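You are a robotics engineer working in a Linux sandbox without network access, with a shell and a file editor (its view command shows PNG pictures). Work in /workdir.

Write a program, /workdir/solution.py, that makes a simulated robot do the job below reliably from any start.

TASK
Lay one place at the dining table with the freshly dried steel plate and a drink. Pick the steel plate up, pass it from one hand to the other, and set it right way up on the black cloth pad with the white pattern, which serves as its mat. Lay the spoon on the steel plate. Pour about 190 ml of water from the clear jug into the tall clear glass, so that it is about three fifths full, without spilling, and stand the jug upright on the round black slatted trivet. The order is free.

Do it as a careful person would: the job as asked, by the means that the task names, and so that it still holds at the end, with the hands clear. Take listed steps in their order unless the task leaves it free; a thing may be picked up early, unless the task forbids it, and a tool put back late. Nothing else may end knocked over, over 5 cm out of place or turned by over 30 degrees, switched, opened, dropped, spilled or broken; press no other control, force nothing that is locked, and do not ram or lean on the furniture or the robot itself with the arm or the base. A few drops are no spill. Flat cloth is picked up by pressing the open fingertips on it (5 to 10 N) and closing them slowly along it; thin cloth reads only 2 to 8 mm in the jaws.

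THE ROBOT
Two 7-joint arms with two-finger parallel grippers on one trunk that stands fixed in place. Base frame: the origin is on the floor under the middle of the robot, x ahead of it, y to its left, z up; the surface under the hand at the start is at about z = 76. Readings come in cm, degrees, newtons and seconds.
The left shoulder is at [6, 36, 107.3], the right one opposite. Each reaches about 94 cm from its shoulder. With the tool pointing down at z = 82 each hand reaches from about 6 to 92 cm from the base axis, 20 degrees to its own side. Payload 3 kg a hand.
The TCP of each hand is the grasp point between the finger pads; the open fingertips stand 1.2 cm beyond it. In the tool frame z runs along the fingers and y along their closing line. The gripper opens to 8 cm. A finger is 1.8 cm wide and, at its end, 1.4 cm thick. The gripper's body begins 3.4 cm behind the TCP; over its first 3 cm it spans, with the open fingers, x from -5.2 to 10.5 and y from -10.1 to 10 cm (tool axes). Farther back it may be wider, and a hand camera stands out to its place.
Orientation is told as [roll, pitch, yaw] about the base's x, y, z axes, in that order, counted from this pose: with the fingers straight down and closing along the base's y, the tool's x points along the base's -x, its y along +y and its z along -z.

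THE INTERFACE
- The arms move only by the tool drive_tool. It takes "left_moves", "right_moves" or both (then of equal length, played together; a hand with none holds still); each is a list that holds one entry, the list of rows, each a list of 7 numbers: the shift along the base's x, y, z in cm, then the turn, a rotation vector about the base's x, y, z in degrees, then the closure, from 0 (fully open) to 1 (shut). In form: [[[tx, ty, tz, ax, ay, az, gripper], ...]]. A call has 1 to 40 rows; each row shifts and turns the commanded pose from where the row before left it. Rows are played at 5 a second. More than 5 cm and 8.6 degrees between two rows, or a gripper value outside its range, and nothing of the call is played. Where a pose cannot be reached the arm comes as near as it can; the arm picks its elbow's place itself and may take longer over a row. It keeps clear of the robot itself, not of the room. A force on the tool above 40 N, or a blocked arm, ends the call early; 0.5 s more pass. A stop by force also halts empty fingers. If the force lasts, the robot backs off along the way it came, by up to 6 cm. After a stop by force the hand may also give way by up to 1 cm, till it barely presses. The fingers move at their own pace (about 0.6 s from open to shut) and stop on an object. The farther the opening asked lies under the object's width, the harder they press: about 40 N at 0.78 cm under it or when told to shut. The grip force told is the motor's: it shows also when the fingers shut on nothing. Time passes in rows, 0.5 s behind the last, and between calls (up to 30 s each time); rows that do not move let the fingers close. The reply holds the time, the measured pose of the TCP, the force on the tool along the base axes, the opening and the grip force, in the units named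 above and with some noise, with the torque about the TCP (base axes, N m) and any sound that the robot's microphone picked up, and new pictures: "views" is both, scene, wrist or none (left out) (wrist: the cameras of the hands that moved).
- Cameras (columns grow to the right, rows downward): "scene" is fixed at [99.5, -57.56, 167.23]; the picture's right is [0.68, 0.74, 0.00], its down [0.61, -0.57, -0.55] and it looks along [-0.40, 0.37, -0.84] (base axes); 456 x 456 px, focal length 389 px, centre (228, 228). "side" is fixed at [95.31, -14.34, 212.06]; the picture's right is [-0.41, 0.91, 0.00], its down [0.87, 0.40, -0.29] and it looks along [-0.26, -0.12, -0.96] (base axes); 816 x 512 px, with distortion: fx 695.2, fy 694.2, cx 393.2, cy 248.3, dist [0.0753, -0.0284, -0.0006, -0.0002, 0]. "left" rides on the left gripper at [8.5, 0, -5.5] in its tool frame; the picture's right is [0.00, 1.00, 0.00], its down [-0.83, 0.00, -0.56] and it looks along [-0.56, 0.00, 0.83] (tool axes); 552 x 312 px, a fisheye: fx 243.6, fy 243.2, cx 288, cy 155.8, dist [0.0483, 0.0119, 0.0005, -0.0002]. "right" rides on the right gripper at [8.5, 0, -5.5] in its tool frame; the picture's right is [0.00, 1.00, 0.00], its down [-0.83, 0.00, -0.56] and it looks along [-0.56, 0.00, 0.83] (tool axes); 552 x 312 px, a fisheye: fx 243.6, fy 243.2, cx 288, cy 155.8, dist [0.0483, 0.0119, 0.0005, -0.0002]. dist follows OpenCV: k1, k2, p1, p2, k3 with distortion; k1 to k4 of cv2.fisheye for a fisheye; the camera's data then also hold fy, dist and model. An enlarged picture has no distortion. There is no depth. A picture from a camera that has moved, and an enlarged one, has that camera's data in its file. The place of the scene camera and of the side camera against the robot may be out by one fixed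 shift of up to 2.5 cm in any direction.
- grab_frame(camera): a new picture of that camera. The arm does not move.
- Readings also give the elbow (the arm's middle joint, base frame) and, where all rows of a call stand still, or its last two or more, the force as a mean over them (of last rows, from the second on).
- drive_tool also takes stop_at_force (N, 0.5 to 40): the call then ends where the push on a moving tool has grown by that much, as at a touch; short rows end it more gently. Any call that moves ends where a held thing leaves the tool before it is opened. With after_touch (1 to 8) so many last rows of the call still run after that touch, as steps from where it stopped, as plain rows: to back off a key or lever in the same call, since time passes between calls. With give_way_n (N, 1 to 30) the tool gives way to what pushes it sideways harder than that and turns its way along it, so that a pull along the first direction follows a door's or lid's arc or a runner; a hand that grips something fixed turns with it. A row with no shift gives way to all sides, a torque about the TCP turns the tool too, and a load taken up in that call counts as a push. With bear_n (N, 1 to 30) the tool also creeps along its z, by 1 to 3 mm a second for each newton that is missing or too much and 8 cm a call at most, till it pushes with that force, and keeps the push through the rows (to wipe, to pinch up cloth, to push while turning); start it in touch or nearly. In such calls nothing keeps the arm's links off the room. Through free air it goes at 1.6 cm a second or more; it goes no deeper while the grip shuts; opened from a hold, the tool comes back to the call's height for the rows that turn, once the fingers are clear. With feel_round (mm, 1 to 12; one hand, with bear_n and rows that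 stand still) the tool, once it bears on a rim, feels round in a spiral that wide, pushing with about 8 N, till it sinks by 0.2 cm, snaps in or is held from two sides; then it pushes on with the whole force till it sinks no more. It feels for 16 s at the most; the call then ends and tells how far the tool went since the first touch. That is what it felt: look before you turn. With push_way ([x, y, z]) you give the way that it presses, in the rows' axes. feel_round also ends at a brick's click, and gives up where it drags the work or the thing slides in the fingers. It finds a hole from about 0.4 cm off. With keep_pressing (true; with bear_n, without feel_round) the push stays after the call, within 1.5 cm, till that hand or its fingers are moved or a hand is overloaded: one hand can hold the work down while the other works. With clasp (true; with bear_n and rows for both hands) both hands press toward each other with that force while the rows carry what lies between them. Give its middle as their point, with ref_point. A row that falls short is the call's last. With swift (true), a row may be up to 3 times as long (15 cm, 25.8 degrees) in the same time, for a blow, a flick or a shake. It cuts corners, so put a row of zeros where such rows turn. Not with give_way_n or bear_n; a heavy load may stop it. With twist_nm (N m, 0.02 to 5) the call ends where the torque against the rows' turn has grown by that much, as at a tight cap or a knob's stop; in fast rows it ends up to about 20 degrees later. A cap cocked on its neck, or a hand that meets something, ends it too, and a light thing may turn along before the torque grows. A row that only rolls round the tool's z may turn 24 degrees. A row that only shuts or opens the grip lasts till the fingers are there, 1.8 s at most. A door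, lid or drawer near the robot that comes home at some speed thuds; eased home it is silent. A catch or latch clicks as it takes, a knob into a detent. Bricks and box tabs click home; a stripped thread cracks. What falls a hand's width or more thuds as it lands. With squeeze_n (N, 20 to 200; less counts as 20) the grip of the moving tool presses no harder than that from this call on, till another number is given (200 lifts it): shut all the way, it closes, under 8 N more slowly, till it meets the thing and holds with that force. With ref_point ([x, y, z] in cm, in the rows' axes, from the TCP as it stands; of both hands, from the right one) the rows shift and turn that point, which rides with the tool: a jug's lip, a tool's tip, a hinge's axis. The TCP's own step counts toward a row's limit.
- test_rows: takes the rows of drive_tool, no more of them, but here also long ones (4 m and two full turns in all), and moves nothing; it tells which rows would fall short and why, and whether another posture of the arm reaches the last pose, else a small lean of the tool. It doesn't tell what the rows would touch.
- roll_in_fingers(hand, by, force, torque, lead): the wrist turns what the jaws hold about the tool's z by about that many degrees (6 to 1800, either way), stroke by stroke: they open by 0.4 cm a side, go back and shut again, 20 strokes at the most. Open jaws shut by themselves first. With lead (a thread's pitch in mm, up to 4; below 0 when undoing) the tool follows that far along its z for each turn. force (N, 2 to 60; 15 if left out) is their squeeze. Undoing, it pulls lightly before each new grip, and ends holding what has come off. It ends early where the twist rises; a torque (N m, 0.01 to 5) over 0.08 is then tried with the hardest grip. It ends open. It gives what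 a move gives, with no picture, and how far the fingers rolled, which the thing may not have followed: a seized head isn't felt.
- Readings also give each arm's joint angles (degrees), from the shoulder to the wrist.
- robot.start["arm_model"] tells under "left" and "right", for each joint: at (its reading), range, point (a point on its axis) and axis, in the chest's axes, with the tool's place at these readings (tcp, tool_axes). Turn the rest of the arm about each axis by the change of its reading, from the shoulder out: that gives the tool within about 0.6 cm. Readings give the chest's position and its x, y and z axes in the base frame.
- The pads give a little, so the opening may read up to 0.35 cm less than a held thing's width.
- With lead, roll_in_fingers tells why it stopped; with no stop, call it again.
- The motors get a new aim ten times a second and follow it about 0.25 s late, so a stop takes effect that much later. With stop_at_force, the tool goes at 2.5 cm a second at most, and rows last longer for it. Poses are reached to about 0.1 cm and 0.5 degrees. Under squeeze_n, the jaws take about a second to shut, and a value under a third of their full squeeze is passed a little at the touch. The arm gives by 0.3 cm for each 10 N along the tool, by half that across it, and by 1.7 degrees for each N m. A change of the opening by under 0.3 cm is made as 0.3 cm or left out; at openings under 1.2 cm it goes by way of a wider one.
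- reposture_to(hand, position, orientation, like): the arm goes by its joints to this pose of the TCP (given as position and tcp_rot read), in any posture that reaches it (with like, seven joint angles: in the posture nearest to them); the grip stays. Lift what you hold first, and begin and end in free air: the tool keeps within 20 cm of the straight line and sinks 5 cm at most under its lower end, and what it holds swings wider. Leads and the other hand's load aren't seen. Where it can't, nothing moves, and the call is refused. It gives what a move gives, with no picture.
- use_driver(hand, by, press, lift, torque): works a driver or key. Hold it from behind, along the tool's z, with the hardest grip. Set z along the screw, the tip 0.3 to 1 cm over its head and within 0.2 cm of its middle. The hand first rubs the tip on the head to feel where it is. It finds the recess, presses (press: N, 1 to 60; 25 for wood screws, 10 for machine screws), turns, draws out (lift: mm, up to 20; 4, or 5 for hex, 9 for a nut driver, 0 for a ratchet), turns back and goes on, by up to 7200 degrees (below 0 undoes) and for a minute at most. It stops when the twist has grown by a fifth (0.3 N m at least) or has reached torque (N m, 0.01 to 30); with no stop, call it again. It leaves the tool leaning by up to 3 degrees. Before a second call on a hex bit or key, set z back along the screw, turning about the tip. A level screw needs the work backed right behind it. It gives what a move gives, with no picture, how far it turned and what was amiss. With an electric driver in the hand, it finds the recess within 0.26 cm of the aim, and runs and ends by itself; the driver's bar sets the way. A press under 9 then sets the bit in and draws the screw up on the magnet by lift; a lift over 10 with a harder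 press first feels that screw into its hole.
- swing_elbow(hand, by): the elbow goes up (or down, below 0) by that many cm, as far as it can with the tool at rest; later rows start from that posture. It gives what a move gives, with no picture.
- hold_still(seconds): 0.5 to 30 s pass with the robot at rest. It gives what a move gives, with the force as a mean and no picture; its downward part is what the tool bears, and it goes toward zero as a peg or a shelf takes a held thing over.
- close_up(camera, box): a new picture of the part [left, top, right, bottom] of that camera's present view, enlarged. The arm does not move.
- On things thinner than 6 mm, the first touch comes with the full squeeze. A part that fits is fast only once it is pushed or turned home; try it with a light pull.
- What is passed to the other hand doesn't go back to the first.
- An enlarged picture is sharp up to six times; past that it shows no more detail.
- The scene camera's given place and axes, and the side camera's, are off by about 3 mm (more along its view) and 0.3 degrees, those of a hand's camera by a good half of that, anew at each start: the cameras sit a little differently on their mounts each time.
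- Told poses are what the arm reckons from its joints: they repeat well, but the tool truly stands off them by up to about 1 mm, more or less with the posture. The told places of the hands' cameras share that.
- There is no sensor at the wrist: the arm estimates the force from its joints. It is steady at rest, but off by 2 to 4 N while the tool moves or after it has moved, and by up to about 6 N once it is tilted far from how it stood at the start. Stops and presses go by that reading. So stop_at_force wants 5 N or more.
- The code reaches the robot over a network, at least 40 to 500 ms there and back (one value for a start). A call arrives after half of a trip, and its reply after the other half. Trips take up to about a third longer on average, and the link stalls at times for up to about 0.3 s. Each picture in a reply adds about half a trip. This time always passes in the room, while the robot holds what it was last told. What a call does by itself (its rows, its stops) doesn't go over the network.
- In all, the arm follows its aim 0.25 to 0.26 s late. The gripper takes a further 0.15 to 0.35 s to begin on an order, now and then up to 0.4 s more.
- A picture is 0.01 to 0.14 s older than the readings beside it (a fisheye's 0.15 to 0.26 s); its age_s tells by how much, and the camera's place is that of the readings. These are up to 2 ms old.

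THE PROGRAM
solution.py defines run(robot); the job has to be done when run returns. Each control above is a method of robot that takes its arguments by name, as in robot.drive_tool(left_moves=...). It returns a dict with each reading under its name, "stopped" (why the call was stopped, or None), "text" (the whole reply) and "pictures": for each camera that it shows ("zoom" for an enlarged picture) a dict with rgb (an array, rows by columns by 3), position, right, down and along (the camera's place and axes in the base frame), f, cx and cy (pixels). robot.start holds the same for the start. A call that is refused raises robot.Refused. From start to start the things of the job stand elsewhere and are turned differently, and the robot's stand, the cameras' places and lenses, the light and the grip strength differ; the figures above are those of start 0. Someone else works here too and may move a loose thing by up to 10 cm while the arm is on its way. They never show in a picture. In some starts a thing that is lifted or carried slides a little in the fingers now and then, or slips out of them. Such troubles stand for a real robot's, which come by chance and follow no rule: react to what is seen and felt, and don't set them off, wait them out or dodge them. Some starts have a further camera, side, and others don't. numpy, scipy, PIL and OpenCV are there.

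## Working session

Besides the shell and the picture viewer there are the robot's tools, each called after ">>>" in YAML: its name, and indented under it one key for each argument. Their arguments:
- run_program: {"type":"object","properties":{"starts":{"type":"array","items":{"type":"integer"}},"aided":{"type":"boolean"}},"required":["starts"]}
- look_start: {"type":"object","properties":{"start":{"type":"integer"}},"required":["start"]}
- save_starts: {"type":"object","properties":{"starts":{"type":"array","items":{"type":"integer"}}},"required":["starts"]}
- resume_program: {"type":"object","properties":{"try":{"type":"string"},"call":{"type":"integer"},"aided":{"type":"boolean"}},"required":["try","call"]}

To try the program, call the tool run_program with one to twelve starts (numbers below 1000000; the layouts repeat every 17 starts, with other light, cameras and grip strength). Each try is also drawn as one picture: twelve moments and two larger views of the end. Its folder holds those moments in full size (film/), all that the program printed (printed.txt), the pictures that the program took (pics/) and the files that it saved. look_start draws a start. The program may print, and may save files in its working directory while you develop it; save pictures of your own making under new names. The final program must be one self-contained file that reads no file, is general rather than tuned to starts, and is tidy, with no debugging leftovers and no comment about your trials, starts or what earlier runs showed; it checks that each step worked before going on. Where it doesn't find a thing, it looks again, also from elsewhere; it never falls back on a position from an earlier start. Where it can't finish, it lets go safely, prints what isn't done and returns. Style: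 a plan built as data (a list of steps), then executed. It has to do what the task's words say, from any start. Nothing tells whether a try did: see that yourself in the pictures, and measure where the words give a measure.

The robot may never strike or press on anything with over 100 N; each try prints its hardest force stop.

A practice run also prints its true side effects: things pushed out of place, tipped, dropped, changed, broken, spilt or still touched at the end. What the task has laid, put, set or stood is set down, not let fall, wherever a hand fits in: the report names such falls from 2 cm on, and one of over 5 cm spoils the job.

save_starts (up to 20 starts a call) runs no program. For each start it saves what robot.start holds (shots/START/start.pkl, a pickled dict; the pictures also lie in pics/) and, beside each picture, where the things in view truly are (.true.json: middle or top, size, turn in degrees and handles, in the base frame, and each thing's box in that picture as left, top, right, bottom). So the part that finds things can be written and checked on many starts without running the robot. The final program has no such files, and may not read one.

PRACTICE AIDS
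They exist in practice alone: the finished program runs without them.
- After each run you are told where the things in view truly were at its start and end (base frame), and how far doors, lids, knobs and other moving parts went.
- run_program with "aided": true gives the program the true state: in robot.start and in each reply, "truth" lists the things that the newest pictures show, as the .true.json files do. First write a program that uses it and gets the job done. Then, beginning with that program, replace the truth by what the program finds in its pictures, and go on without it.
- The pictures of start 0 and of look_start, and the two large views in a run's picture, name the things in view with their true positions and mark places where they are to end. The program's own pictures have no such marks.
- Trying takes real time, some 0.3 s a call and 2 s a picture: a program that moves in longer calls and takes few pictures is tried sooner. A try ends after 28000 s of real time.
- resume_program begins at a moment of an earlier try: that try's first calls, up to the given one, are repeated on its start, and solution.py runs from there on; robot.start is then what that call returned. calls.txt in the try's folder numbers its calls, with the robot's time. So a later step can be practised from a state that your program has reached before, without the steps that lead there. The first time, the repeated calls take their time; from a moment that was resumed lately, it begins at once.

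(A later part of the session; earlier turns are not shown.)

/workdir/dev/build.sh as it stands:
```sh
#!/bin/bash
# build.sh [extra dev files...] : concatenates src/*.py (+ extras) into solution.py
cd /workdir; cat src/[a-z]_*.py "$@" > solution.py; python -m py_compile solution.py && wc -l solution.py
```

```bash
cd /workdir; sed -n 1,290p src/e_steps.py
```

```text
# ----------------------------------------------------------------- the steps

class Job(Robot):
    """The steps of the job. Each checks its own result and raises Trouble where that is amiss."""

    def __init__(self, robot):
        super().__init__(robot)
        self.giver, self.taker = self.arms['right'], self.arms['left']
        self.worker = None          # the hand that took the last thing
        self.lookouts = {}          # for each side: from where its camera can watch the glass
        self.poured, self.tilted = 0.0, 0.0      # the water in the glass, and how far the jug was tilted for it
        self.done = set()           # the plan's results that do not show in the things' places

    @property
    def facts(self):
        facts = self.done | ({f'{held.name} held' for held in self.held.values()} or {'hands free'})
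        for name, earlier, fact in PLACINGS:
            if earlier in facts and self.lies_on_support(name):
                facts.add(fact)
        return facts

    def recover(self):
        """After trouble: a hand that has lost its hold lets go, the jug is held upright, and both hands go up."""
        self.failed_ways[self.last_way] += 1
        self.link.wait()
        for side, arm in self.arms.items():
            arm.aim = arm.measured
            if side in self.busy and not (side in self.held and self.grips(arm)):
                self.let_go(arm)
            elif self.busy.get(side) == 'jug':
                jug = self.settled('jug', arm.aim @ self.held[side].frame)
                arm.move(self.tool_for(arm, at_height(jug, TABLE + CARRY_HEIGHT)), speed=1, spin=2)
        for arm in self.arms.values():
            self.rise(arm)

    def find_things(self):
        for arm in self.arms.values():
            arm.grip(0)
        views = self.survey(SURVEYS[0], list(self.arms.values()))
        if not views:
            raise Trouble('the table could not be surveyed')
        self.table, self.heaps = table_top(views)
        for name in SHAPES:
            self.things[name] = candidates(name, views, self.free_for(name), 1)[0][1]
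        self.rest(self.arms['left'])
        for name in ('jug', 'glass', 'trivet', 'pad'):
            self.find(name, views=views)

    # the plate

    def pinch_route(self, plate, azimuth, flip):
        frame = standing(plate[:3, 3], azimuth)
        keys = [shifted(frame @ tipped(tip) @ plate_grip(*grip, flip), Z * 0.3) for tip, *grip in PLATE_PINCH]
        return [shifted(keys[0], Z * 30), shifted(keys[0], Z * 9), *keys, shifted(keys[-1], Z * 5)]

    def pick_plate(self):
        arm = self.worker = self.taker if 'plate passed' in self.facts else self.giver
        self.rest(self.other(arm))
        plate = self.find('plate', [arm])
        wanted = -100 if arm.side == 'right' else 100
        routes = {}
        for azimuth in range(0, 360, 20):
            for flip in (1, -1):
                route = self.pinch_route(plate, azimuth, flip)
                offer = standing(plate[:3, 3] + Z * 25, wanted) @ plate_grip(*PLATE_HELD, flip)
                routes[azimuth, flip] = (abs(wrap(azimuth - wanted)) / 30, route + [at_height(route[-1], offer[2, 3]), offer])
        arm.grip(0.2)
        option = self.swing_in(self.options(arm, routes, anchor=2, skip=['plate']), 'the plate')
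        azimuth, flip = option.tag
        arm.go(option.route[1])
        plate = between(plate, self.confirm('plate', arm), 0.5)
        _, over, pinch, *working, lifted = self.pinch_route(plate, azimuth, flip)
        self.busy[arm.side] = 'plate'
        arm.go(over, pinch, speed=0.5, stop_at_force=9)
        if not 1.2 < arm.grip(1, squeeze=20) < 3.8:
            raise Trouble('the fingers missed the wall of the plate')
        for key in working:
            # The jaws close as the plate slides in, which the robot may take for a loss.
            if arm.move(key, speed=0.4, spin=2):
                arm.go(key, speed=0.4, spin=2)
        arm.grip(1)
        self.hold(arm, 'plate', inverse(plate_grip(*PLATE_HELD, flip)), PLATE_BALLS)
        arm.go(lifted, speed=1)
        self.check_plate(arm, [arm])

    def check_plate(self, arm, cameras):
        if not self.grips(arm):
            raise Trouble(f'the plate has left the {arm.side} hand')
        self.seen_in_hand(arm, cameras, (0.5, 0.6, 0.25, 1.0, 2.5, 0), (9.5, 0, 1.2), range(-20, 31, 10))

    def plate_goal(self):
        """The middle of the pad, or as near to it as leaves room to the glass and the jug."""
        goal = self.place('pad') + Z * SUPPORTS['plate'].height
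        for name in ('glass', 'jug'):
            if name in self.things:
                lack = SHAPES['plate'].size + SHAPES[name].size + 1.0 - gap(goal, self.place(name))
                goal = goal + np.clip(lack, 0, 3) * heading(bearing(goal - self.place(name)))
        return goal

    def ease_route(self, middle, azimuth, grip):
        """The tool's way to set the plate down from this grip (its pose in the plate's frame)."""
        slant, flip = np.degrees(np.arccos(-grip[2, 2])), np.sign(grip[2, 1])
        tips, grips = zip(*[(tip, plate_grip(min(slant, most), depth, rise, flip)) for tip, most, depth, rise in PLATE_EASED])
        keys = [standing(middle - Z * 0.35, azimuth) @ tipped(tip) @ grip @ inverse(grips[0]) @ eased for tip, eased in zip(tips, grips)]
        return [shifted(keys[0], Z * 15), *keys, backed(keys[-1], 6), shifted(backed(keys[-1], 6), Z * 22)]

    def pass_plate(self):
        giver, taker = self.giver, self.taker
        pad, offers = self.place('pad'), {}
        outward = heading(bearing((giver.aim @ self.held[giver.side].frame)[:3, 0]))
        for back, ahead, height, azimuth in product((0, 4), (3, 10), (20, 27), (-130, -110, -90, -70)):
            offer = self.tool_for(giver, standing(pad + vec(ahead, 0, height), azimuth) @ tipped(-8))
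            drawn = shifted(giver.aim, back * outward + Z)
            offers[back, ahead, height, azimuth] = (back / 4 + height / 7 + abs(azimuth + 100) / 20,
                                                    [giver.aim, drawn, at_height(drawn, offer[2, 3]), offer])
        for offer in self.options(giver, offers, 'there')[:12]:
            standing_by = placed(offer.route[-1], HAND)
            plate = offer.route[-1] @ self.held[giver.side].frame
            if self.options(taker, self.take_routes(plate), anchor=3, skip=['pad'], avoid=standing_by):
                break
        else:
            raise Trouble('there is no free way to pass the plate')
        giver.go(*offer.route[1:], speed=2, spin=4, eased=True)
        self.check_plate(giver, [giver])
        taker.grip(0.3)
        plate = giver.aim @ self.held[giver.side].frame
        option = self.swing_in(self.options(taker, self.take_routes(plate), anchor=3, skip=['pad'], avoid=giver.balls()), 'take the plate')
        side, flip, _ = option.tag
        self.check_plate(giver, [giver, taker])
        plate = giver.aim @ self.held[giver.side].frame
        grip = plate @ standing((0, 0, 0), side) @ plate_grip(*PLATE_TAKEN, flip)
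        if np.linalg.norm(grip[:3, 3] - option.route[2][:3, 3]) > 3:
            raise Trouble('the plate has moved in the fingers')
        taker.go(backed(grip, 6))
        self.busy[taker.side] = 'plate'
        taker.go(grip, speed=1, stop_at_force=8)
        taker.grip(1)
        if not self.grips(taker):
            raise Trouble('the second hand missed the rim')
        self.worker = taker
        self.hold(taker, 'plate', inverse(plate_grip(*PLATE_TAKEN, flip)), PLATE_BALLS)
        self.let_go(giver)

    def take_routes(self, plate):
        routes = {}
        for side in (150, 180, 210):
            for flip in (1, -1):
                grip = plate @ standing((0, 0, 0), side) @ plate_grip(*PLATE_TAKEN, flip)
                for azimuth in (60, 90, 120):
                    down = self.ease_route(self.plate_goal(), azimuth, plate_grip(*PLATE_TAKEN, flip))[:5]
                    routes[side, flip, azimuth] = (abs(side - 180) / 30, [shifted(backed(grip, 10), Z * 9), backed(grip, 6), grip, *down])
        return routes

    def lower_plate(self, middle):
        arm = self.worker
        grip = inverse(self.held[arm.side].frame)
        routes = {azimuth: (0, [arm.aim, *self.ease_route(middle, azimuth, grip)]) for azimuth in range(0, 360, 15)}
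        option = self.choose(self.options(arm, routes, 'there', skip=['pad'], load=NOTHING), 'set the plate down')
        _, over, touch, *easing, _, _ = option.route
        arm.go(over, speed=2, spin=4, eased=True)
        arm.go(shifted(touch, Z * 3), speed=1.5)
        arm.move(touch, speed=0.5, stop_at_force=12)
        arm.grip(1, squeeze=20)
        for key in easing:
            arm.move(key, speed=0.4, spin=2)
        self.let_go(arm)
        self.things['plate'] = standing(middle)
        self.rest(arm)

    def set_plate(self):
        watcher = self.other(self.worker)
        self.find_if_in_view('pad', watcher)
        self.check_plate(self.worker, [watcher, self.worker])
        self.lower_plate(self.plate_goal())
        self.find('plate')

    def put_plate_back(self):
        self.rest(self.other(self.worker))
        self.lower_plate(self.homes['plate'][:3, 3])

    # the spoon

    def spoon_route(self, spoon, way):
        grip = spoon @ aimed(SPOON_GRIP, -Z, way * X)
        return [shifted(grip, Z * 28), shifted(grip, Z * 18), grip, shifted(grip, Z * 18)]

    def lay_route(self, place, frame):
        goal = place @ inverse(frame)
        return [shifted(goal, Z * 16), goal, shifted(goal, Z * 25)]

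    def spoon_places(self, step):
        return {azimuth: standing(self.place('plate'), azimuth) @ SPOON_ON_PLATE for azimuth in range(0, 360, step)}

    def pick_spoon(self):
        spoon = self.find('spoon')
        routes = {}
        for way in (1, -1):
            route = self.spoon_route(spoon, way)
            for azimuth, place in self.spoon_places(30).items():
                routes[way, azimuth] = (1 - way, route + self.lay_route(place, inverse(route[2]) @ spoon))
        options = [option for arm in self.arms.values()
                   for option in self.options(arm, routes, anchor=2, skip=['plate', 'pad'], avoid=NOTHING)]
        if not options:
            raise Trouble('there is no free way to the spoon')
        arm = self.worker = max(options, key=merit_of).arm
        self.rest(self.other(arm))
        arm.grip(0.6)
        option = self.swing_in(self.options(arm, routes, anchor=2, skip=['plate', 'pad']), 'the spoon')
        arm.go(option.route[1])
        spoon = self.seen('spoon', arm, spoon, 2.0)
        if spoon is None:
            raise Trouble('the spoon is not where it was')
        if np.dot(spoon[:3, 0], self.things['spoon'][:3, 0]) < 0.9:
            raise Trouble('the spoon has been turned')
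        _, over, grip, lifted = self.spoon_route(spoon, option.tag[0])
        self.busy[arm.side] = 'spoon'
        arm.go(over, shifted(grip, Z * 2.5), speed=2)
        if arm.move(grip, speed=0.4, stop_at_force=7):
            arm.move(shifted(arm.aim, Z * 0.1))
        arm.grip(1)
        if not self.grips(arm):
            raise Trouble('the fingers missed the spoon')
        self.hold(arm, 'spoon', inverse(arm.aim) @ spoon, SPOON_BALLS)
        arm.go(shifted(arm.aim, Z * 3), speed=1)
        arm.go(lifted, speed=2)
        if not self.grips(arm):
            raise Trouble('the spoon slipped out')

    def lower_spoon(self, places):
        arm, held = self.worker, self.held[self.worker.side]
        self.rest(self.other(arm))
        routes = {tag: (0, [arm.aim, *self.lay_route(place, held.frame)]) for tag, place in places.items()}
        _, over, goal, _ = self.choose(self.options(arm, routes, 'there', skip=['plate', 'pad']), 'lay the spoon').route
        arm.go(over, eased=True)
        arm.go(shifted(goal, Z * 2.5), speed=2)
        arm.move(shifted(goal, -Z * 0.8), speed=0.25, stop_at_force=6)
        laid = arm.aim @ held.frame
        self.let_go(arm)
        self.things['spoon'] = laid

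    def lay_spoon(self):
        self.find_if_in_view('plate', self.other(self.worker))
        if not self.lies_on_support('plate'):
            raise Trouble('the plate is off the pad')
        self.lower_spoon(self.spoon_places(15))
        self.check_spoon(self.worker)

    def put_spoon_back(self):
        self.lower_spoon({0: self.homes['spoon']})

    def check_spoon(self, arm):
        view = self.snap(arm, carry(self.things['spoon'], circle(10, 0, 12)))
        _, (match,) = refine(SHAPES['spoon'].edges, self.things['spoon'], [view], (0.6, 0.5, 0.2, 0, 1.5, 4), (0.5, 0.25, 0.1))
        if match < 0.2:
            self.find('spoon')

    # the jug

    def watch_options(self, arm):
        """Options for a hand camera to see the glass from the side, best against the bare table."""
        glass, posts, routes = self.place('glass'), self.posts(['glass', 'jug']), {}
        for azimuth in range(0, 360, 20):
            behind = np.c_[glass + heading(azimuth) * vec(4, 9, 14)[:, None], np.full(3, 3.0)][None]
            clutter = np.clip(-min(room_to_posts(behind, posts)[0], room_to_heaps(behind, self.heaps)[0]), 0, 2)
            for slant, distance in ((48, 36), (60, 36), (48, 50), (60, 50), (68, 62)):
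                for roll in (0, -60, 60):
                    goal = arm.looking(glass + Z * 9, azimuth, slant, distance, roll)
                    if np.linalg.norm(goal[:3, 3] - arm.shoulder) < 92:
                        routes[azimuth, slant, distance, roll] = (clutter + distance / 15 + abs(slant - 57) / 10, [goal])
        return self.options(arm, routes, avoid=NOTHING)

    def swept(self, option, grip):
        """The balls of the arm and the jug at each key of the option."""
        return option.arm.body(option.joints, placed(inverse(grip), JUG_BALLS))

    def lookouts_for(self, option, grip):
        """Those of the other hand's places that keep out of the way of this pouring and see the glass all through it."""
        watcher, swept = self.other(option.arm), self.swept(option, grip)
        lookouts = self.lookouts[watcher.side]
        if not lookouts:
            return []
        shares = np.linspace(0.1, 0.85, 12)[:, None]
        cameras = np.array([(lookout.route[0] @ watcher.mount)[None, :3, 3] for lookout in lookouts])
        sights = cameras * (1 - shares) + (self.place('glass') + Z * 6) * shares
        clear = room_to_balls(np.dstack([sights, np.tile(1 + 4 * shares, (len(sights), 1, 1))]), swept[3:].reshape(-1, 4))
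        room = room_to_balls(watcher.body(np.array([lookout.joints[0] for lookout in lookouts])), swept.reshape(-1, 4))
        return sorted([lookout._replace(merit=lookout.merit + min(clear[i], 4) / 2 + min(room[i], 8) / 2)
                       for i, lookout in enumerate(lookouts) if clear[i] > 0.5 and room[i] > 4], key=merit_of, reverse=True)

    def pour_options(self, arm, grip, start):
```

```bash
cd /workdir; sed -n 291,540p src/e_steps.py; cat dev/harness.py
```

```text
        routes = {azimuth: (0, [pouring(self.things['glass'], azimuth, tilt) @ grip for tilt in (0, 30, 45, 55, 65, 78, 92)])
                  for azimuth in range(0, 360, 10)}
        options = self.options(arm, routes, 'straight', start, 3, ['glass'], placed(inverse(grip), JUG_BALLS), NOTHING, ['jug'])
        watched = [(option, self.lookouts_for(option, grip)) for option in {o.tag: o for o in options[::-1]}.values()]
        return sorted([option._replace(merit=option.merit + lookouts[0].merit + min(len(lookouts), 20) / 4 - 17)
                       for option, lookouts in watched if lookouts],
                      key=merit_of, reverse=True)

    def standing_options(self, arm, grip, start, places):
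        """Options to stand the jug down at one of these frames, or to take it from there."""
        routes = {}
        for tag, (cost, frame) in places.items():
            tool = frame @ grip
            clear = backed(tool, GRASPS['jug'].back + 1)
            routes[tag] = (cost, [shifted(tool, Z * (TABLE + CARRY_HEIGHT - frame[2, 3])), tool, clear, shifted(clear, Z * 20)])
        return self.options(arm, routes, 'straight', start, 1, ['trivet'], NOTHING, NOTHING, ['jug'])

    def trivet_options(self, arm, grip, start):
        middle = self.place('trivet') + Z * SHAPES['trivet'].top
        options = self.standing_options(arm, grip, start, {yaw: (0, standing(middle, yaw)) for yaw in range(0, 360, 5)})
        if options and options[0].merit > 6:
            return options
        beside = {(yaw, way): (3, standing(middle + 1.8 * heading(way), yaw)) for yaw in range(0, 360, 8) for way in (100, 180, 260)}
        return sorted(options + self.standing_options(arm, grip, start, beside), key=merit_of, reverse=True)

    def turn_options(self):
        jug, options = self.things['jug'], []
        for way in (1, -1):
            routes = {}
            for by in range(-240, 241, 15):
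                keys = [jug @ standing((0, 0, 0), by * share) @ jug_pinch(way) for share in np.linspace(0, 1, 9)]
                routes[by] = (abs(by) / 60 + 1 - way, [shifted(keys[0], Z * 16), *keys, shifted(keys[-1], Z * 14)])
            for arm in self.arms.values():
                options += self.options(arm, routes, anchor=5, skip=['jug'], load=placed(inverse(jug_pinch(way)), HANDLE_BALLS))
        return options

    def grip_options(self, turns):
        """Options to take the jug, turned by one of these {angle: cost}, ranked also by the work that is left."""
        routes, options = {}, []
        for by, cost in turns.items():
            for side in (1, -1):
                grip = self.things['jug'] @ standing((0, 0, 0), by) @ jug_grip(side)
                lifted = shifted(grip, Z * (TABLE + CARRY_HEIGHT - self.place('jug')[2]))
                for back, height in ((7, 24), (11, 14)):
                    routes[by, side, height] = (cost, [shifted(backed(grip, back), Z * height), backed(grip, 7), grip, lifted])
        for arm in self.arms.values():
            picks = self.options(arm, routes, anchor=2, skip=['jug'])
            # Upright, the jug cannot be carried from one bend of the wrist to the other: try the best of each kind.
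            for option in {(o.tag[0] == 0, o.tag[1], np.sign(o.joints[2][4])): o for o in picks[::-1]}.values():
                merit, joints = option.merit, option.joints[-1]
                works = [self.pour_options, self.trivet_options]['glass filled' in self.facts:]
                for work, weight, bonus in zip(works, (2, 1), (30, 0)):
                    ways = work(arm, jug_grip(option.tag[1]), joints)
                    if not ways:
                        break
                    merit, joints = merit + weight * ways[0].merit + bonus, ways[0].joints[0]
                options.append(option._replace(merit=merit))
        return options

    def pick_jug(self):
        for name in ('glass', 'trivet', 'jug'):
            self.find(name)
        for arm in self.arms.values():
            self.rest(arm)
        self.lookouts = {side: self.watch_options(arm) for side, arm in self.arms.items()}
        turns = self.turn_options()
        options = self.grip_options({**{option.tag: 3 + (12 - option.merit) / 2 for option in sorted(turns, key=merit_of)}, 0: 0})
        by = max(options, key=merit_of).tag[0] if options else 0
        if by:
            self.turn_jug([option for option in turns if option.tag == by])
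            options = self.grip_options({0: 0})
        self.take_jug([option for option in options if option.tag[0] == 0])

    def turn_jug(self, options):
        option = self.swing_in(options, 'turn the jug')
        arm, (_, pinch, *arc, up) = option.arm, option.route
        arm.grip(0.35)
        self.confirm('jug', arm)
        self.busy[arm.side] = 'jug'
        arm.go(pinch, speed=0.5, stop_at_force=8)
        if not 1.6 < arm.grip(1) < 2.8:
            raise Trouble('the fingers missed the handle')
        jug, grip = self.things['jug'], inverse(self.things['jug']) @ pinch
        arm.go(*[jug @ standing((0, 0, 0), by) @ grip for by in np.linspace(0, option.tag, abs(option.tag) // 3 + 1)[1:]])
        self.things['jug'] = arm.aim @ inverse(grip)
        self.let_go(arm, 0.35)
        self.find('jug')
        for arm in self.arms.values():
            self.rest(arm)

    def take_jug(self, options):
        option = self.swing_in(options, "the jug's handle")
        arm = self.worker = option.arm
        _, before, grip, lifted = option.route
        arm.grip(0.75)
        self.confirm('jug', arm)
        self.busy[arm.side] = 'jug'
        arm.go(before, speed=0.5, stop_at_force=10)
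        self.confirm('jug', arm, jug_handle())
        arm.go(grip, speed=0.5, stop_at_force=10)
        arm.grip(0)
        if not self.grips(arm):
            raise Trouble('the fingers are not in the handle')
        self.hold(arm, 'jug', inverse(jug_grip(option.tag[1])) @ JUG_SAG, JUG_BALLS)
        arm.go(shifted(grip, Z * 3), speed=0.5)
        arm.go(lifted, speed=1.5, eased=True)

    def way_for(self, work, what, *places):
        """The best option for work with the jug as it is held."""
        return self.choose(work(self.worker, inverse(self.held[self.worker.side].frame), None, *places), what)

    def lower_jug(self, option):
        arm, goal = option.arm, option.route[1]
        arm.go(shifted(goal, Z * 3), speed=0.5, stop_at_force=10)
        self.link.wait()
        bearing_it = arm.force[2]
        arm.go(shifted(goal, Z * 0.3), speed=0.3)
        for _ in range(6):
            self.link.wait()
            if arm.force[2] > bearing_it + 8:
                break
            arm.go(shifted(arm.aim, -Z * 0.3), speed=0.3)
        self.let_go(arm)
        self.rest(arm)

    def carry_jug(self, option):
        self.rest(self.other(option.arm))
        option.arm.guide_to(option.route[0], option.joints[0])

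    def pour(self):
        arm, watcher = self.worker, self.other(self.worker)
        self.find_if_in_view('glass', watcher)
        self.rest(watcher)
        self.lookouts[watcher.side] = self.watch_options(watcher)
        option, grip = self.way_for(self.pour_options, 'pour'), inverse(self.held[arm.side].frame)
        self.carry_jug(option)
        routes = {lookout.tag: (-lookout.merit, lookout.route) for lookout in self.lookouts_for(option, grip)}
        self.swing_in(self.options(watcher, routes, avoid=self.swept(option, grip).reshape(-1, 4)), 'watch the glass')
        seen = self.confirm('glass', watcher)
        glass = between(self.things['glass'], seen, 0.3)

        def tilt_to(*tilts, **options):
            arm.go(*[self.tool_for(arm, pouring(glass, option.tag, tilt)) for tilt in tilts], **options)

        def snap_glass():
            return self.snap(watcher, carry(seen, np.vstack([circle(3.4, 0, 8), circle(3.4, 12.5, 8)])))

        def read_water(more):
            """Where the level does not show once the water runs, it is reckoned from the tilt."""
            level = water_in(seen, snap_glass(), empty, self.poured - 30, self.poured + 1.5 * FLOW * more + 40)
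            self.poured = level if level is not None else self.poured + FLOW * more * (self.poured >= 30)

        tilt_to(30, 45, speed=1.2, spin=2.5)
        if not self.seen_in_hand(arm, [watcher], (0.4, 0.4, 0.4, 1.0, 1.5, 1.5), (7, 0, 14)):
            raise Trouble('the jug has moved in the fingers')
        self.confirm('glass', watcher)
        empty, tilt = snap_glass(), 45.0
        try:
            while self.poured < WATER - 6 and tilt < 92:
                running = self.poured >= 10 and tilt > self.tilted - 2.5
                tilt += np.clip((WATER - self.poured) / (1.5 * FLOW), 0.25, 2.0) if running else 2.5
                tilt_to(tilt, speed=0.4, spin=0.4)
                if tilt > self.tilted:
                    self.link.wait(2.5 if running else 1.0)
                    read_water(min(tilt - self.tilted, 2.5))
                    self.tilted = tilt
        finally:
            tilt_to(*[back for back in (72, 65, 55, 45) if back <= tilt], speed=1.5, spin=3)
            read_water(0)
            tilt_to(30, 0, speed=1.5, spin=3)
        self.rest(watcher)
        if self.poured < WATER - 20:
            raise Trouble(f'there are only {self.poured:.0f} ml in the glass')

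    def stand_jug(self):
        watcher = self.other(self.worker)
        self.find_if_in_view('trivet', watcher)
        option = self.way_for(self.trivet_options, 'the trivet')
        self.carry_jug(option)
        self.check_still_there('trivet', watcher)
        self.rest(watcher)
        self.lower_jug(option)
        self.find('jug')

    def put_jug_back(self):
        places = {by: (abs(by) / 10, self.homes['jug'] @ standing((0, 0, 0), by)) for by in range(-30, 31, 10)}
        option = self.way_for(self.standing_options, 'put the jug back', places)
        self.carry_jug(option)
        self.lower_jug(option)

    def inspect(self):
        plate, arm = self.look('plate', self.things['plate'], list(self.arms.values()), 1.5)
        self.check_spoon(arm)
        if plate is None:
            self.find('plate')


# ------------------------------------------------------------------ the plan

# (thing, what comes before, what holds once it is seen on its support)
PLACINGS = [('plate', 'plate passed', 'plate on its mat'), ('spoon', 'plate on its mat', 'spoon on the plate'),
            ('jug', 'glass filled', 'jug on the trivet')]
GOALS = ['plate passed', 'plate on its mat', 'spoon on the plate', 'glass filled', 'jug on the trivet']

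# The first step is done that has tries left and all that it needs, and whose aim does not hold yet.
# Its tries are counted anew after a step that gives what it needs.
Step = namedtuple('Step', 'action needs gives aim tries')
PLAN = [
    Step(Job.find_things, [], 'things found', 'things found', 3),
    Step(Job.pick_plate, ['things found', 'hands free'], 'plate held', 'plate on its mat', 6),
    Step(Job.pass_plate, ['plate held'], 'plate passed', 'plate passed', 4),
    Step(Job.set_plate, ['plate held', 'plate passed'], None, 'plate on its mat', 3),
    Step(Job.put_plate_back, ['plate held'], None, 'hands free', 2),
    Step(Job.pick_spoon, ['plate on its mat', 'hands free'], 'spoon held', 'spoon on the plate', 6),
    Step(Job.lay_spoon, ['plate on its mat', 'spoon held'], None, 'spoon on the plate', 3),
    Step(Job.put_spoon_back, ['spoon held'], None, 'hands free', 2),
    Step(Job.pick_jug, ['things found', 'hands free'], 'jug held', 'jug on the trivet', 6),
    Step(Job.pour, ['jug held'], 'glass filled', 'glass filled', 3),
    Step(Job.stand_jug, ['jug held', 'glass filled'], None, 'jug on the trivet', 3),
    Step(Job.put_jug_back, ['jug held'], None, 'hands free', 2),
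    Step(Job.inspect, GOALS, 'inspected', 'inspected', 1),
]


def run(robot):
    job, tried = Job(robot), Counter()
    while True:
        facts = job.facts
        due = [step for step in PLAN if facts.issuperset(step.needs) and step.aim not in facts and tried[step.action] < step.tries]
        if not due:
            break
        step = due[0]
        tried[step.action] += 1
        for later in PLAN:
            if step.gives in later.needs:
                tried[later.action] = 0
        try:
            step.action(job)
            if step.gives == step.aim:
                job.done.add(step.aim)
        except (Trouble, robot.Refused) as trouble:
            print(f'{step.action.__name__}: {trouble}')
            job.recover()
    missing = [goal for goal in GOALS + ['hands free'] if goal not in facts]
    print('Not done: ' + ', '.join(missing) if missing else f'The place is laid, with {job.poured:.0f} ml in the glass.')

# ---- dev harness: logs to log.txt, never feeds truth into the program
import os,sys,time as _t,pickle,functools,traceback
np.set_printoptions(suppress=True,precision=1,linewidth=200)
_N={'plate':'steel plate','trivet':'trivet','pad':'pot holder','jug':'water jug','glass':'tall glass','spoon':'spoon'}
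_log=open('log.txt','w'); _T={}; _J=[None]; _K=[0]; _last={}; _bz={}
def L(*a): print('[%d]'%_K[0],*a,file=_log,flush=True)
class _R:
    def __init__(s,r): s._r=r; s.start=r.start; s.Refused=r.Refused; s._up(r.start)
    def _up(s,rep):
        if _J[0] and 'left_position' in rep: _J[0].link.reply=rep
        for t in rep.get('truth') or []:
            o=_T.get(t['name']); _T[t['name']]=t
            n=[k for k in _N if _N[k]==t['name']]
            if n and o and _J[0] and n[0] not in _J[0].busy.values() and _bz.get(n[0])!=1 and gap(o['centre'],t['centre'])>1.5: L('!! MOVED',n[0],o['centre'],'->',t['centre'],t.get('yaw'),t.get('tilt'),rep['left_position'] if 'left_position' in rep else '',rep.get('right_position'))
            if n: _bz[n[0]]=0
            j=_J[0]
            for side,h in (j.held.items() if j and n else []):
                if h.name==n[0]:
                    F=j.arms[side].measured@h.frame; e=(carry(F,_CEN[h.name][None])[0]-t['centre'])@j.arms[side].measured[:3,:3]
                    if np.abs(e-_last.get((side,h.name),9)).max()>0.45: _last[side,h.name]=e; L('  held',h.name,side,'err(tool)',e,'w',j.arms[side].width,'tilt %.0f/%s yaw %.0f/%s'%(np.degrees(np.arccos(min(1,F[2,2]))),t.get('tilt'),bearing(F[:3,0]),t.get('yaw')))
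    def __getattr__(s,k):
        f=getattr(s._r,k)
        def g(**kw):
            _K[0]+=1
            try: rep=f(**kw)
            except s.Refused as e: L('refused',k,str(e)[:200]); raise
            s._up(rep)
            for b in (_J[0].busy.values() if _J[0] else []): _bz[b]=1
            if k=='test_rows' and 'fall short' in rep['text']: L('short',rep['text'][:200])
            if k!='test_rows':
                x=[l for l in rep['text'].split('\n') if l and not l.startswith(('left_','right_','time','chest','stops so far','hardest','picture','zoom','scene','left:','right:','truth')) and 'joints allow' not in l]
                if x and k not in('close_up','grab_frame'): L('  text',k,str(x)[:260])
            return rep
        return g
def tframe(n):
    o=_T.get(_N[n])
    if not o: return None
    return vec(*o['centre'])-(2.2*heading(o['yaw']) if n=='jug' and not o['tilt']>8 else 0),o.get('yaw',0),o.get('tilt',0)
def wrapf(cls,name,after):
    f=getattr(cls,name) if cls else globals()[name]
    @functools.wraps(f)
    def g(*a,**k):
        r=f(*a,**k); after(r,*a,**k); return r
    if cls: setattr(cls,name,g)
    else: globals()[name]=g
def _keep(tag,obj):
    os.makedirs('keep',exist_ok=True); pickle.dump(obj,open('keep/%03d_%s.pkl'%(_K[0],tag),'wb'))
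def _vd(v): return {k:x for k,x in v.__dict__.items()}
def _m(r,name,view,*a,**k):
    _keep('measure',(name,_vd(view),a[0],r,dict(_T)))
    t=tframe(name); L(' measure',name,'%.2f'%r[0],r[1][:3,3],'yaw %.0f'%bearing(r[1][:3,0]),'' if t is None else 'err %s yaw %.1f true z %.1f tilt %s'%((r[1][:3,3]-t[0])[:2],wrap(bearing(r[1][:3,0])-t[1]) if name in('jug','spoon') else 0,t[0][2],t[2]))
wrapf(None,'measure',_m)
_CEN={'plate':vec(0,0,1.35),'jug':vec(2.2,0,10.5),'spoon':vec(0,0,.8)}
def _rf(r,edges,frame,views,spread,*a,**k):
    if a:
        d=inverse(frame)@r[0]; L('  refine',np.round(r[1],2).tolist(),'shift',d[:3,3],'turn',Rotation.from_matrix(d[:3,:3]).as_rotvec(degrees=True)); _keep('refine',(edges,frame,[_vd(v) for v in views],r,dict(_T)))
wrapf(None,'refine',_rf)
def _h(r,job,arm,*a,**k):
    h=job.held[arm.side]; F=arm.measured@h.frame; o=_T.get(_N[h.name])
    L(' in hand',h.name,r,'w',arm.width,'' if not o else 'err %s tilt %.1f/%s yaw %.0f/%s'%(carry(F,_CEN[h.name][None])[0]-o['centre'],np.degrees(np.arccos(F[2,2])),o['tilt'],bearing(F[:3,0]),o['yaw']))
wrapf(Robot,'seen_in_hand',_h)
wrapf(Robot,'swing_in',lambda r,job,o,what: what.startswith(('look','rest','survey')) or L(' way',what,r.arm.side,r.tag,'merit %.1f of %d'%(r.merit,len(o)),np.degrees(r.arm.joints).round()))
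wrapf(Arm,'grip',lambda r,arm,c,**k: L('  grip',arm.side,c,'w',r,'F',arm.link.reply[arm.side+'_gripper_force'],arm.force,'z %.1f'%arm.measured[2,3]))
_lj=Job.lower_jug
def _l(job,o): L(' lower',o.tag,'merit %.1f'%o.merit); _lj(job,o)
Job.lower_jug=_l
def _w(r,glass,view,empty,*a,**k):
    j=_J[0]; a_=j.worker; F=a_.measured@j.held[a_.side].frame if a_.side in j.held else np.eye(4); _keep('water',(glass,_vd(view),_vd(empty))); (r or 0)<7 and F[2,2]>.35 and j.poured<7 or L(' water',r and round(r),'tilt %.1f/%s'%(np.degrees(np.arccos(F[2,2])),_T.get('water jug',{}).get('tilt')))
wrapf(None,'water_in',_w)
_init=Job.__init__
def _i(s,r): _init(s,r); _J[0]=s
Job.__init__=_i
def _step(f):
    @functools.wraps(f)
    def g(job,*a,**k):
        L('==',f.__name__,'t',job.link.reply['time'],'cpu %.0f'%_t.process_time())
        try: return f(job,*a,**k)
        except Trouble as e: L('TROUBLE',e); raise
    return g
PLAN=[_step(p) if callable(p) else p._replace(action=_step(p.action)) for p in PLAN]
_run=run
def run(robot):
    try: _run(_R(robot))
    finally: L('end t',_J[0].link.reply['time'],_T.get('tall glass'))
```

```bash
cd /workdir; dev/build.sh dev/harness.py; cat dev/l.sh; ls runs | tail -12; df -h /workdir | tail -1
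```

```text
1679 solution.py
#!/bin/bash
# l.sh [n] [grep -v pattern]: logs of last n runs
for d in $(ls -dtr /workdir/runs/* | tail -${1:-1}); do echo "#### $d"; grep -Ev "${2:-^$}" $d/log.txt | cut -c1-${3:-200}; done
026_start4
026_start6
026_start7
026_start8
026_start9
027_start11
027_start12
027_start13
027_start14
027_start15
027_start16
027_start9
/dev/vda        252G  3.6G   78G   5% /
```

>>> run_program:
  starts: [26,18,19,20,21,22,24,27]
  aided: true

```text
start 26: the program ran to its end; ended at 467 s after 308 calls; force stops 0; side effects: none; picture: runs/028_start26/film.png
truly, at the start (base frame, cm): steel plate middle [53.7, -43.5, 77.4], turned -167.0 degrees; pot holder middle [48.5, -17.9, 76.9]; spoon middle [70.0, -2.0, 76.8], turned -90.0 degrees; water jug middle [78.0, -52.4, 86.5], turned -90.0 degrees; tall glass middle [86.4, -31.1, 82.3], turned -60.0 degrees; trivet middle [79.0, -16.0, 76.9], turned -90.0 degrees
truly, at the end (base frame, cm): steel plate middle [48.6, -17.3, 79.2], turned 162.0 degrees; pot holder middle [48.5, -17.9, 76.9]; spoon middle [46.5, -17.3, 79.8], turned 0.0 degrees; water jug middle [77.3, -17.2, 88.3], turned -145.0 degrees; tall glass middle [86.4, -31.1, 82.3], turned -60.0 degrees; trivet middle [79.0, -16.0, 76.9], turned -90.0 degrees
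The place is laid, with 184 ml in the glass.

start 18: the program ran to its end; ended at 524 s after 312 calls; force stops 0; side effects: none; picture: runs/028_start18/film.png
truly, at the start (base frame, cm): steel plate middle [51.0, -33.0, 77.4], turned -90.0 degrees; pot holder middle [48.5, -7.9, 76.9]; spoon middle [70.0, 8.0, 76.8], turned -90.0 degrees; water jug middle [78.0, -42.4, 86.5], turned -90.0 degrees; tall glass middle [67.9, -23.4, 82.3], turned 15.0 degrees; trivet middle [92.0, -8.2, 76.9], turned 151.0 degrees
truly, at the end (base frame, cm): steel plate middle [48.8, -7.8, 79.2], turned -124.0 degrees; pot holder middle [48.5, -7.9, 76.9]; spoon middle [46.5, -8.1, 79.8], turned 0.0 degrees; water jug middle [90.9, -9.9, 88.3], turned -129.0 degrees; tall glass middle [67.9, -23.4, 82.3], turned 15.0 degrees; trivet middle [92.0, -8.2, 76.9], turned 151.0 degrees
The place is laid, with 187 ml in the glass.

start 19: the program ran to its end; ended at 505 s after 315 calls; force stops 0; side effects: none; picture: runs/028_start19/film.png
truly, at the start (base frame, cm): steel plate middle [51.0, -38.0, 77.4], turned -90.0 degrees; pot holder middle [48.5, -12.9, 76.9]; spoon middle [70.0, 3.0, 76.8], turned -90.0 degrees; water jug middle [74.8, -34.4, 86.5], turned 55.0 degrees; tall glass middle [94.3, -14.4, 82.3], turned 74.0 degrees; trivet middle [79.0, -11.0, 76.9], turned -90.0 degrees; lid middle [84.9, 2.4, 77.1], turned -44.0 degrees; toothpick tube middle [86.3, 3.9, 77.1], turned -44.0 degrees; bag of snacks middle [89.6, 15.4, 79.2]
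truly, at the end (base frame, cm): steel plate middle [48.6, -12.8, 79.2], turned -124.0 degrees; pot holder middle [48.5, -12.9, 76.9]; spoon middle [46.6, -12.8, 79.8], turned -1.0 degrees; water jug middle [77.3, -12.6, 88.3], turned -145.0 degrees; tall glass middle [94.3, -14.4, 82.3], turned 74.0 degrees; trivet middle [79.0, -11.0, 76.9], turned -90.0 degrees
The place is laid, with 191 ml in the glass.

start 20: the program ran to its end; ended at 621 s after 315 calls; force stops 0; side effects: none; picture: runs/028_start20/film.png
truly, at the start (base frame, cm): steel plate middle [44.3, -41.0, 77.4], turned 176.0 degrees; pot holder middle [38.5, -12.9, 76.9]; spoon middle [60.0, 3.0, 76.8], turned -90.0 degrees; water jug middle [68.0, -47.4, 86.5], turned -90.0 degrees; tall glass middle [53.4, -16.8, 82.3], turned -66.0 degrees; trivet middle [69.0, -11.0, 76.9], turned -90.0 degrees
truly, at the end (base frame, cm): steel plate middle [38.0, -13.0, 79.2], turned 145.0 degrees; pot holder middle [38.5, -12.9, 76.9]; spoon middle [35.8, -13.5, 79.8], turned 14.0 degrees; water jug middle [67.3, -12.3, 88.3], turned -144.0 degrees; tall glass middle [53.4, -16.8, 82.3], turned -66.0 degrees; trivet middle [69.0, -11.0, 76.9], turned -90.0 degrees
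The place is laid, with 184 ml in the glass.

start 21: the program ran to its end; ended at 519 s after 301 calls; force stops 0; side effects: none; picture: runs/028_start21/film.png
truly, at the start (base frame, cm): steel plate middle [41.0, -33.0, 77.4], turned -90.0 degrees; pot holder middle [38.5, -7.9, 76.9]; spoon middle [60.0, 8.0, 76.8], turned -90.0 degrees; water jug middle [67.9, -31.3, 86.5], turned 127.0 degrees; tall glass middle [52.4, -9.3, 82.3], turned -95.0 degrees; trivet middle [75.2, -8.4, 76.9], turned -170.0 degrees
truly, at the end (base frame, cm): steel plate middle [36.4, -7.7, 79.1], turned -168.0 degrees; pot holder middle [38.5, -7.9, 76.9]; spoon middle [34.2, -8.8, 79.8], turned 29.0 degrees; water jug middle [72.9, -8.8, 88.3], turned -175.0 degrees; tall glass middle [52.4, -9.3, 82.3], turned -95.0 degrees; trivet middle [75.2, -8.4, 76.9], turned -170.0 degrees
The place is laid, with 184 ml in the glass.

start 22: the program ran to its end; ended at 490 s after 315 calls; force stops 0; side effects: none; picture: runs/028_start22/film.png
truly, at the start (base frame, cm): steel plate middle [50.1, -45.4, 77.4], turned -172.0 degrees; pot holder middle [43.5, -17.9, 76.9]; spoon middle [65.0, -2.0, 76.8], turned -90.0 degrees; water jug middle [73.0, -52.4, 86.5], turned -90.0 degrees; tall glass middle [72.4, -19.8, 82.3], turned 105.0 degrees; trivet middle [91.0, -19.3, 76.9], turned 67.0 degrees
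truly, at the end (base frame, cm): steel plate middle [44.0, -17.3, 79.2], turned 146.0 degrees; pot holder middle [43.5, -17.7, 76.9]; spoon middle [42.0, -17.3, 79.8], turned -1.0 degrees; water jug middle [88.7, -19.4, 88.3], turned -179.0 degrees; tall glass middle [72.4, -19.8, 82.3], turned 105.0 degrees; trivet middle [91.0, -19.3, 76.9], turned 67.0 degrees
The place is laid, with 188 ml in the glass.

start 24: the program ran to its end; ended at 614 s after 317 calls; force stops 0; side effects: none; picture: runs/028_start24/film.png
truly, at the start (base frame, cm): steel plate middle [48.2, -43.8, 77.4], turned 87.0 degrees; pot holder middle [43.5, -17.9, 76.9]; spoon middle [65.0, -2.0, 76.8], turned -90.0 degrees; water jug middle [73.0, -52.4, 86.5], turned -90.0 degrees; tall glass middle [89.6, -24.5, 82.3], turned 56.0 degrees; trivet middle [74.0, -16.0, 76.9], turned -90.0 degrees
truly, at the end (base frame, cm): steel plate middle [44.1, -17.4, 79.2], turned 55.0 degrees; pot holder middle [43.5, -17.9, 76.9]; spoon middle [41.9, -17.3, 79.8], turned 0.0 degrees; water jug middle [72.2, -17.4, 88.3], turned -144.0 degrees; tall glass middle [89.6, -24.5, 82.3], turned 56.0 degrees; trivet middle [74.0, -16.0, 76.9], turned -90.0 degrees
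The place is laid, with 191 ml in the glass.

start 27: the program ran to its end; ended at 444 s after 296 calls; force stops 0; side effects: none; picture: runs/028_start27/film.png
truly, at the start (base frame, cm): steel plate middle [53.1, -42.1, 77.4], turned 104.0 degrees; pot holder middle [48.5, -17.9, 76.9]; spoon middle [70.0, -2.0, 76.8], turned -90.0 degrees; water jug middle [79.1, -44.2, 86.5], turned 180.0 degrees; tall glass middle [63.7, -21.9, 82.3], turned -97.0 degrees; trivet middle [91.0, -19.2, 76.9], turned 161.0 degrees
truly, at the end (base frame, cm): steel plate middle [48.2, -17.1, 79.2], turned 70.0 degrees; pot holder middle [48.5, -17.9, 76.9]; spoon middle [50.1, -16.8, 79.8], turned 179.0 degrees; water jug middle [88.9, -18.7, 88.3], turned 171.0 degrees; tall glass middle [63.7, -21.9, 82.3], turned -97.0 degrees; trivet middle [91.0, -19.2, 76.9], turned 161.0 degrees
The place is laid, with 187 ml in the glass.
```

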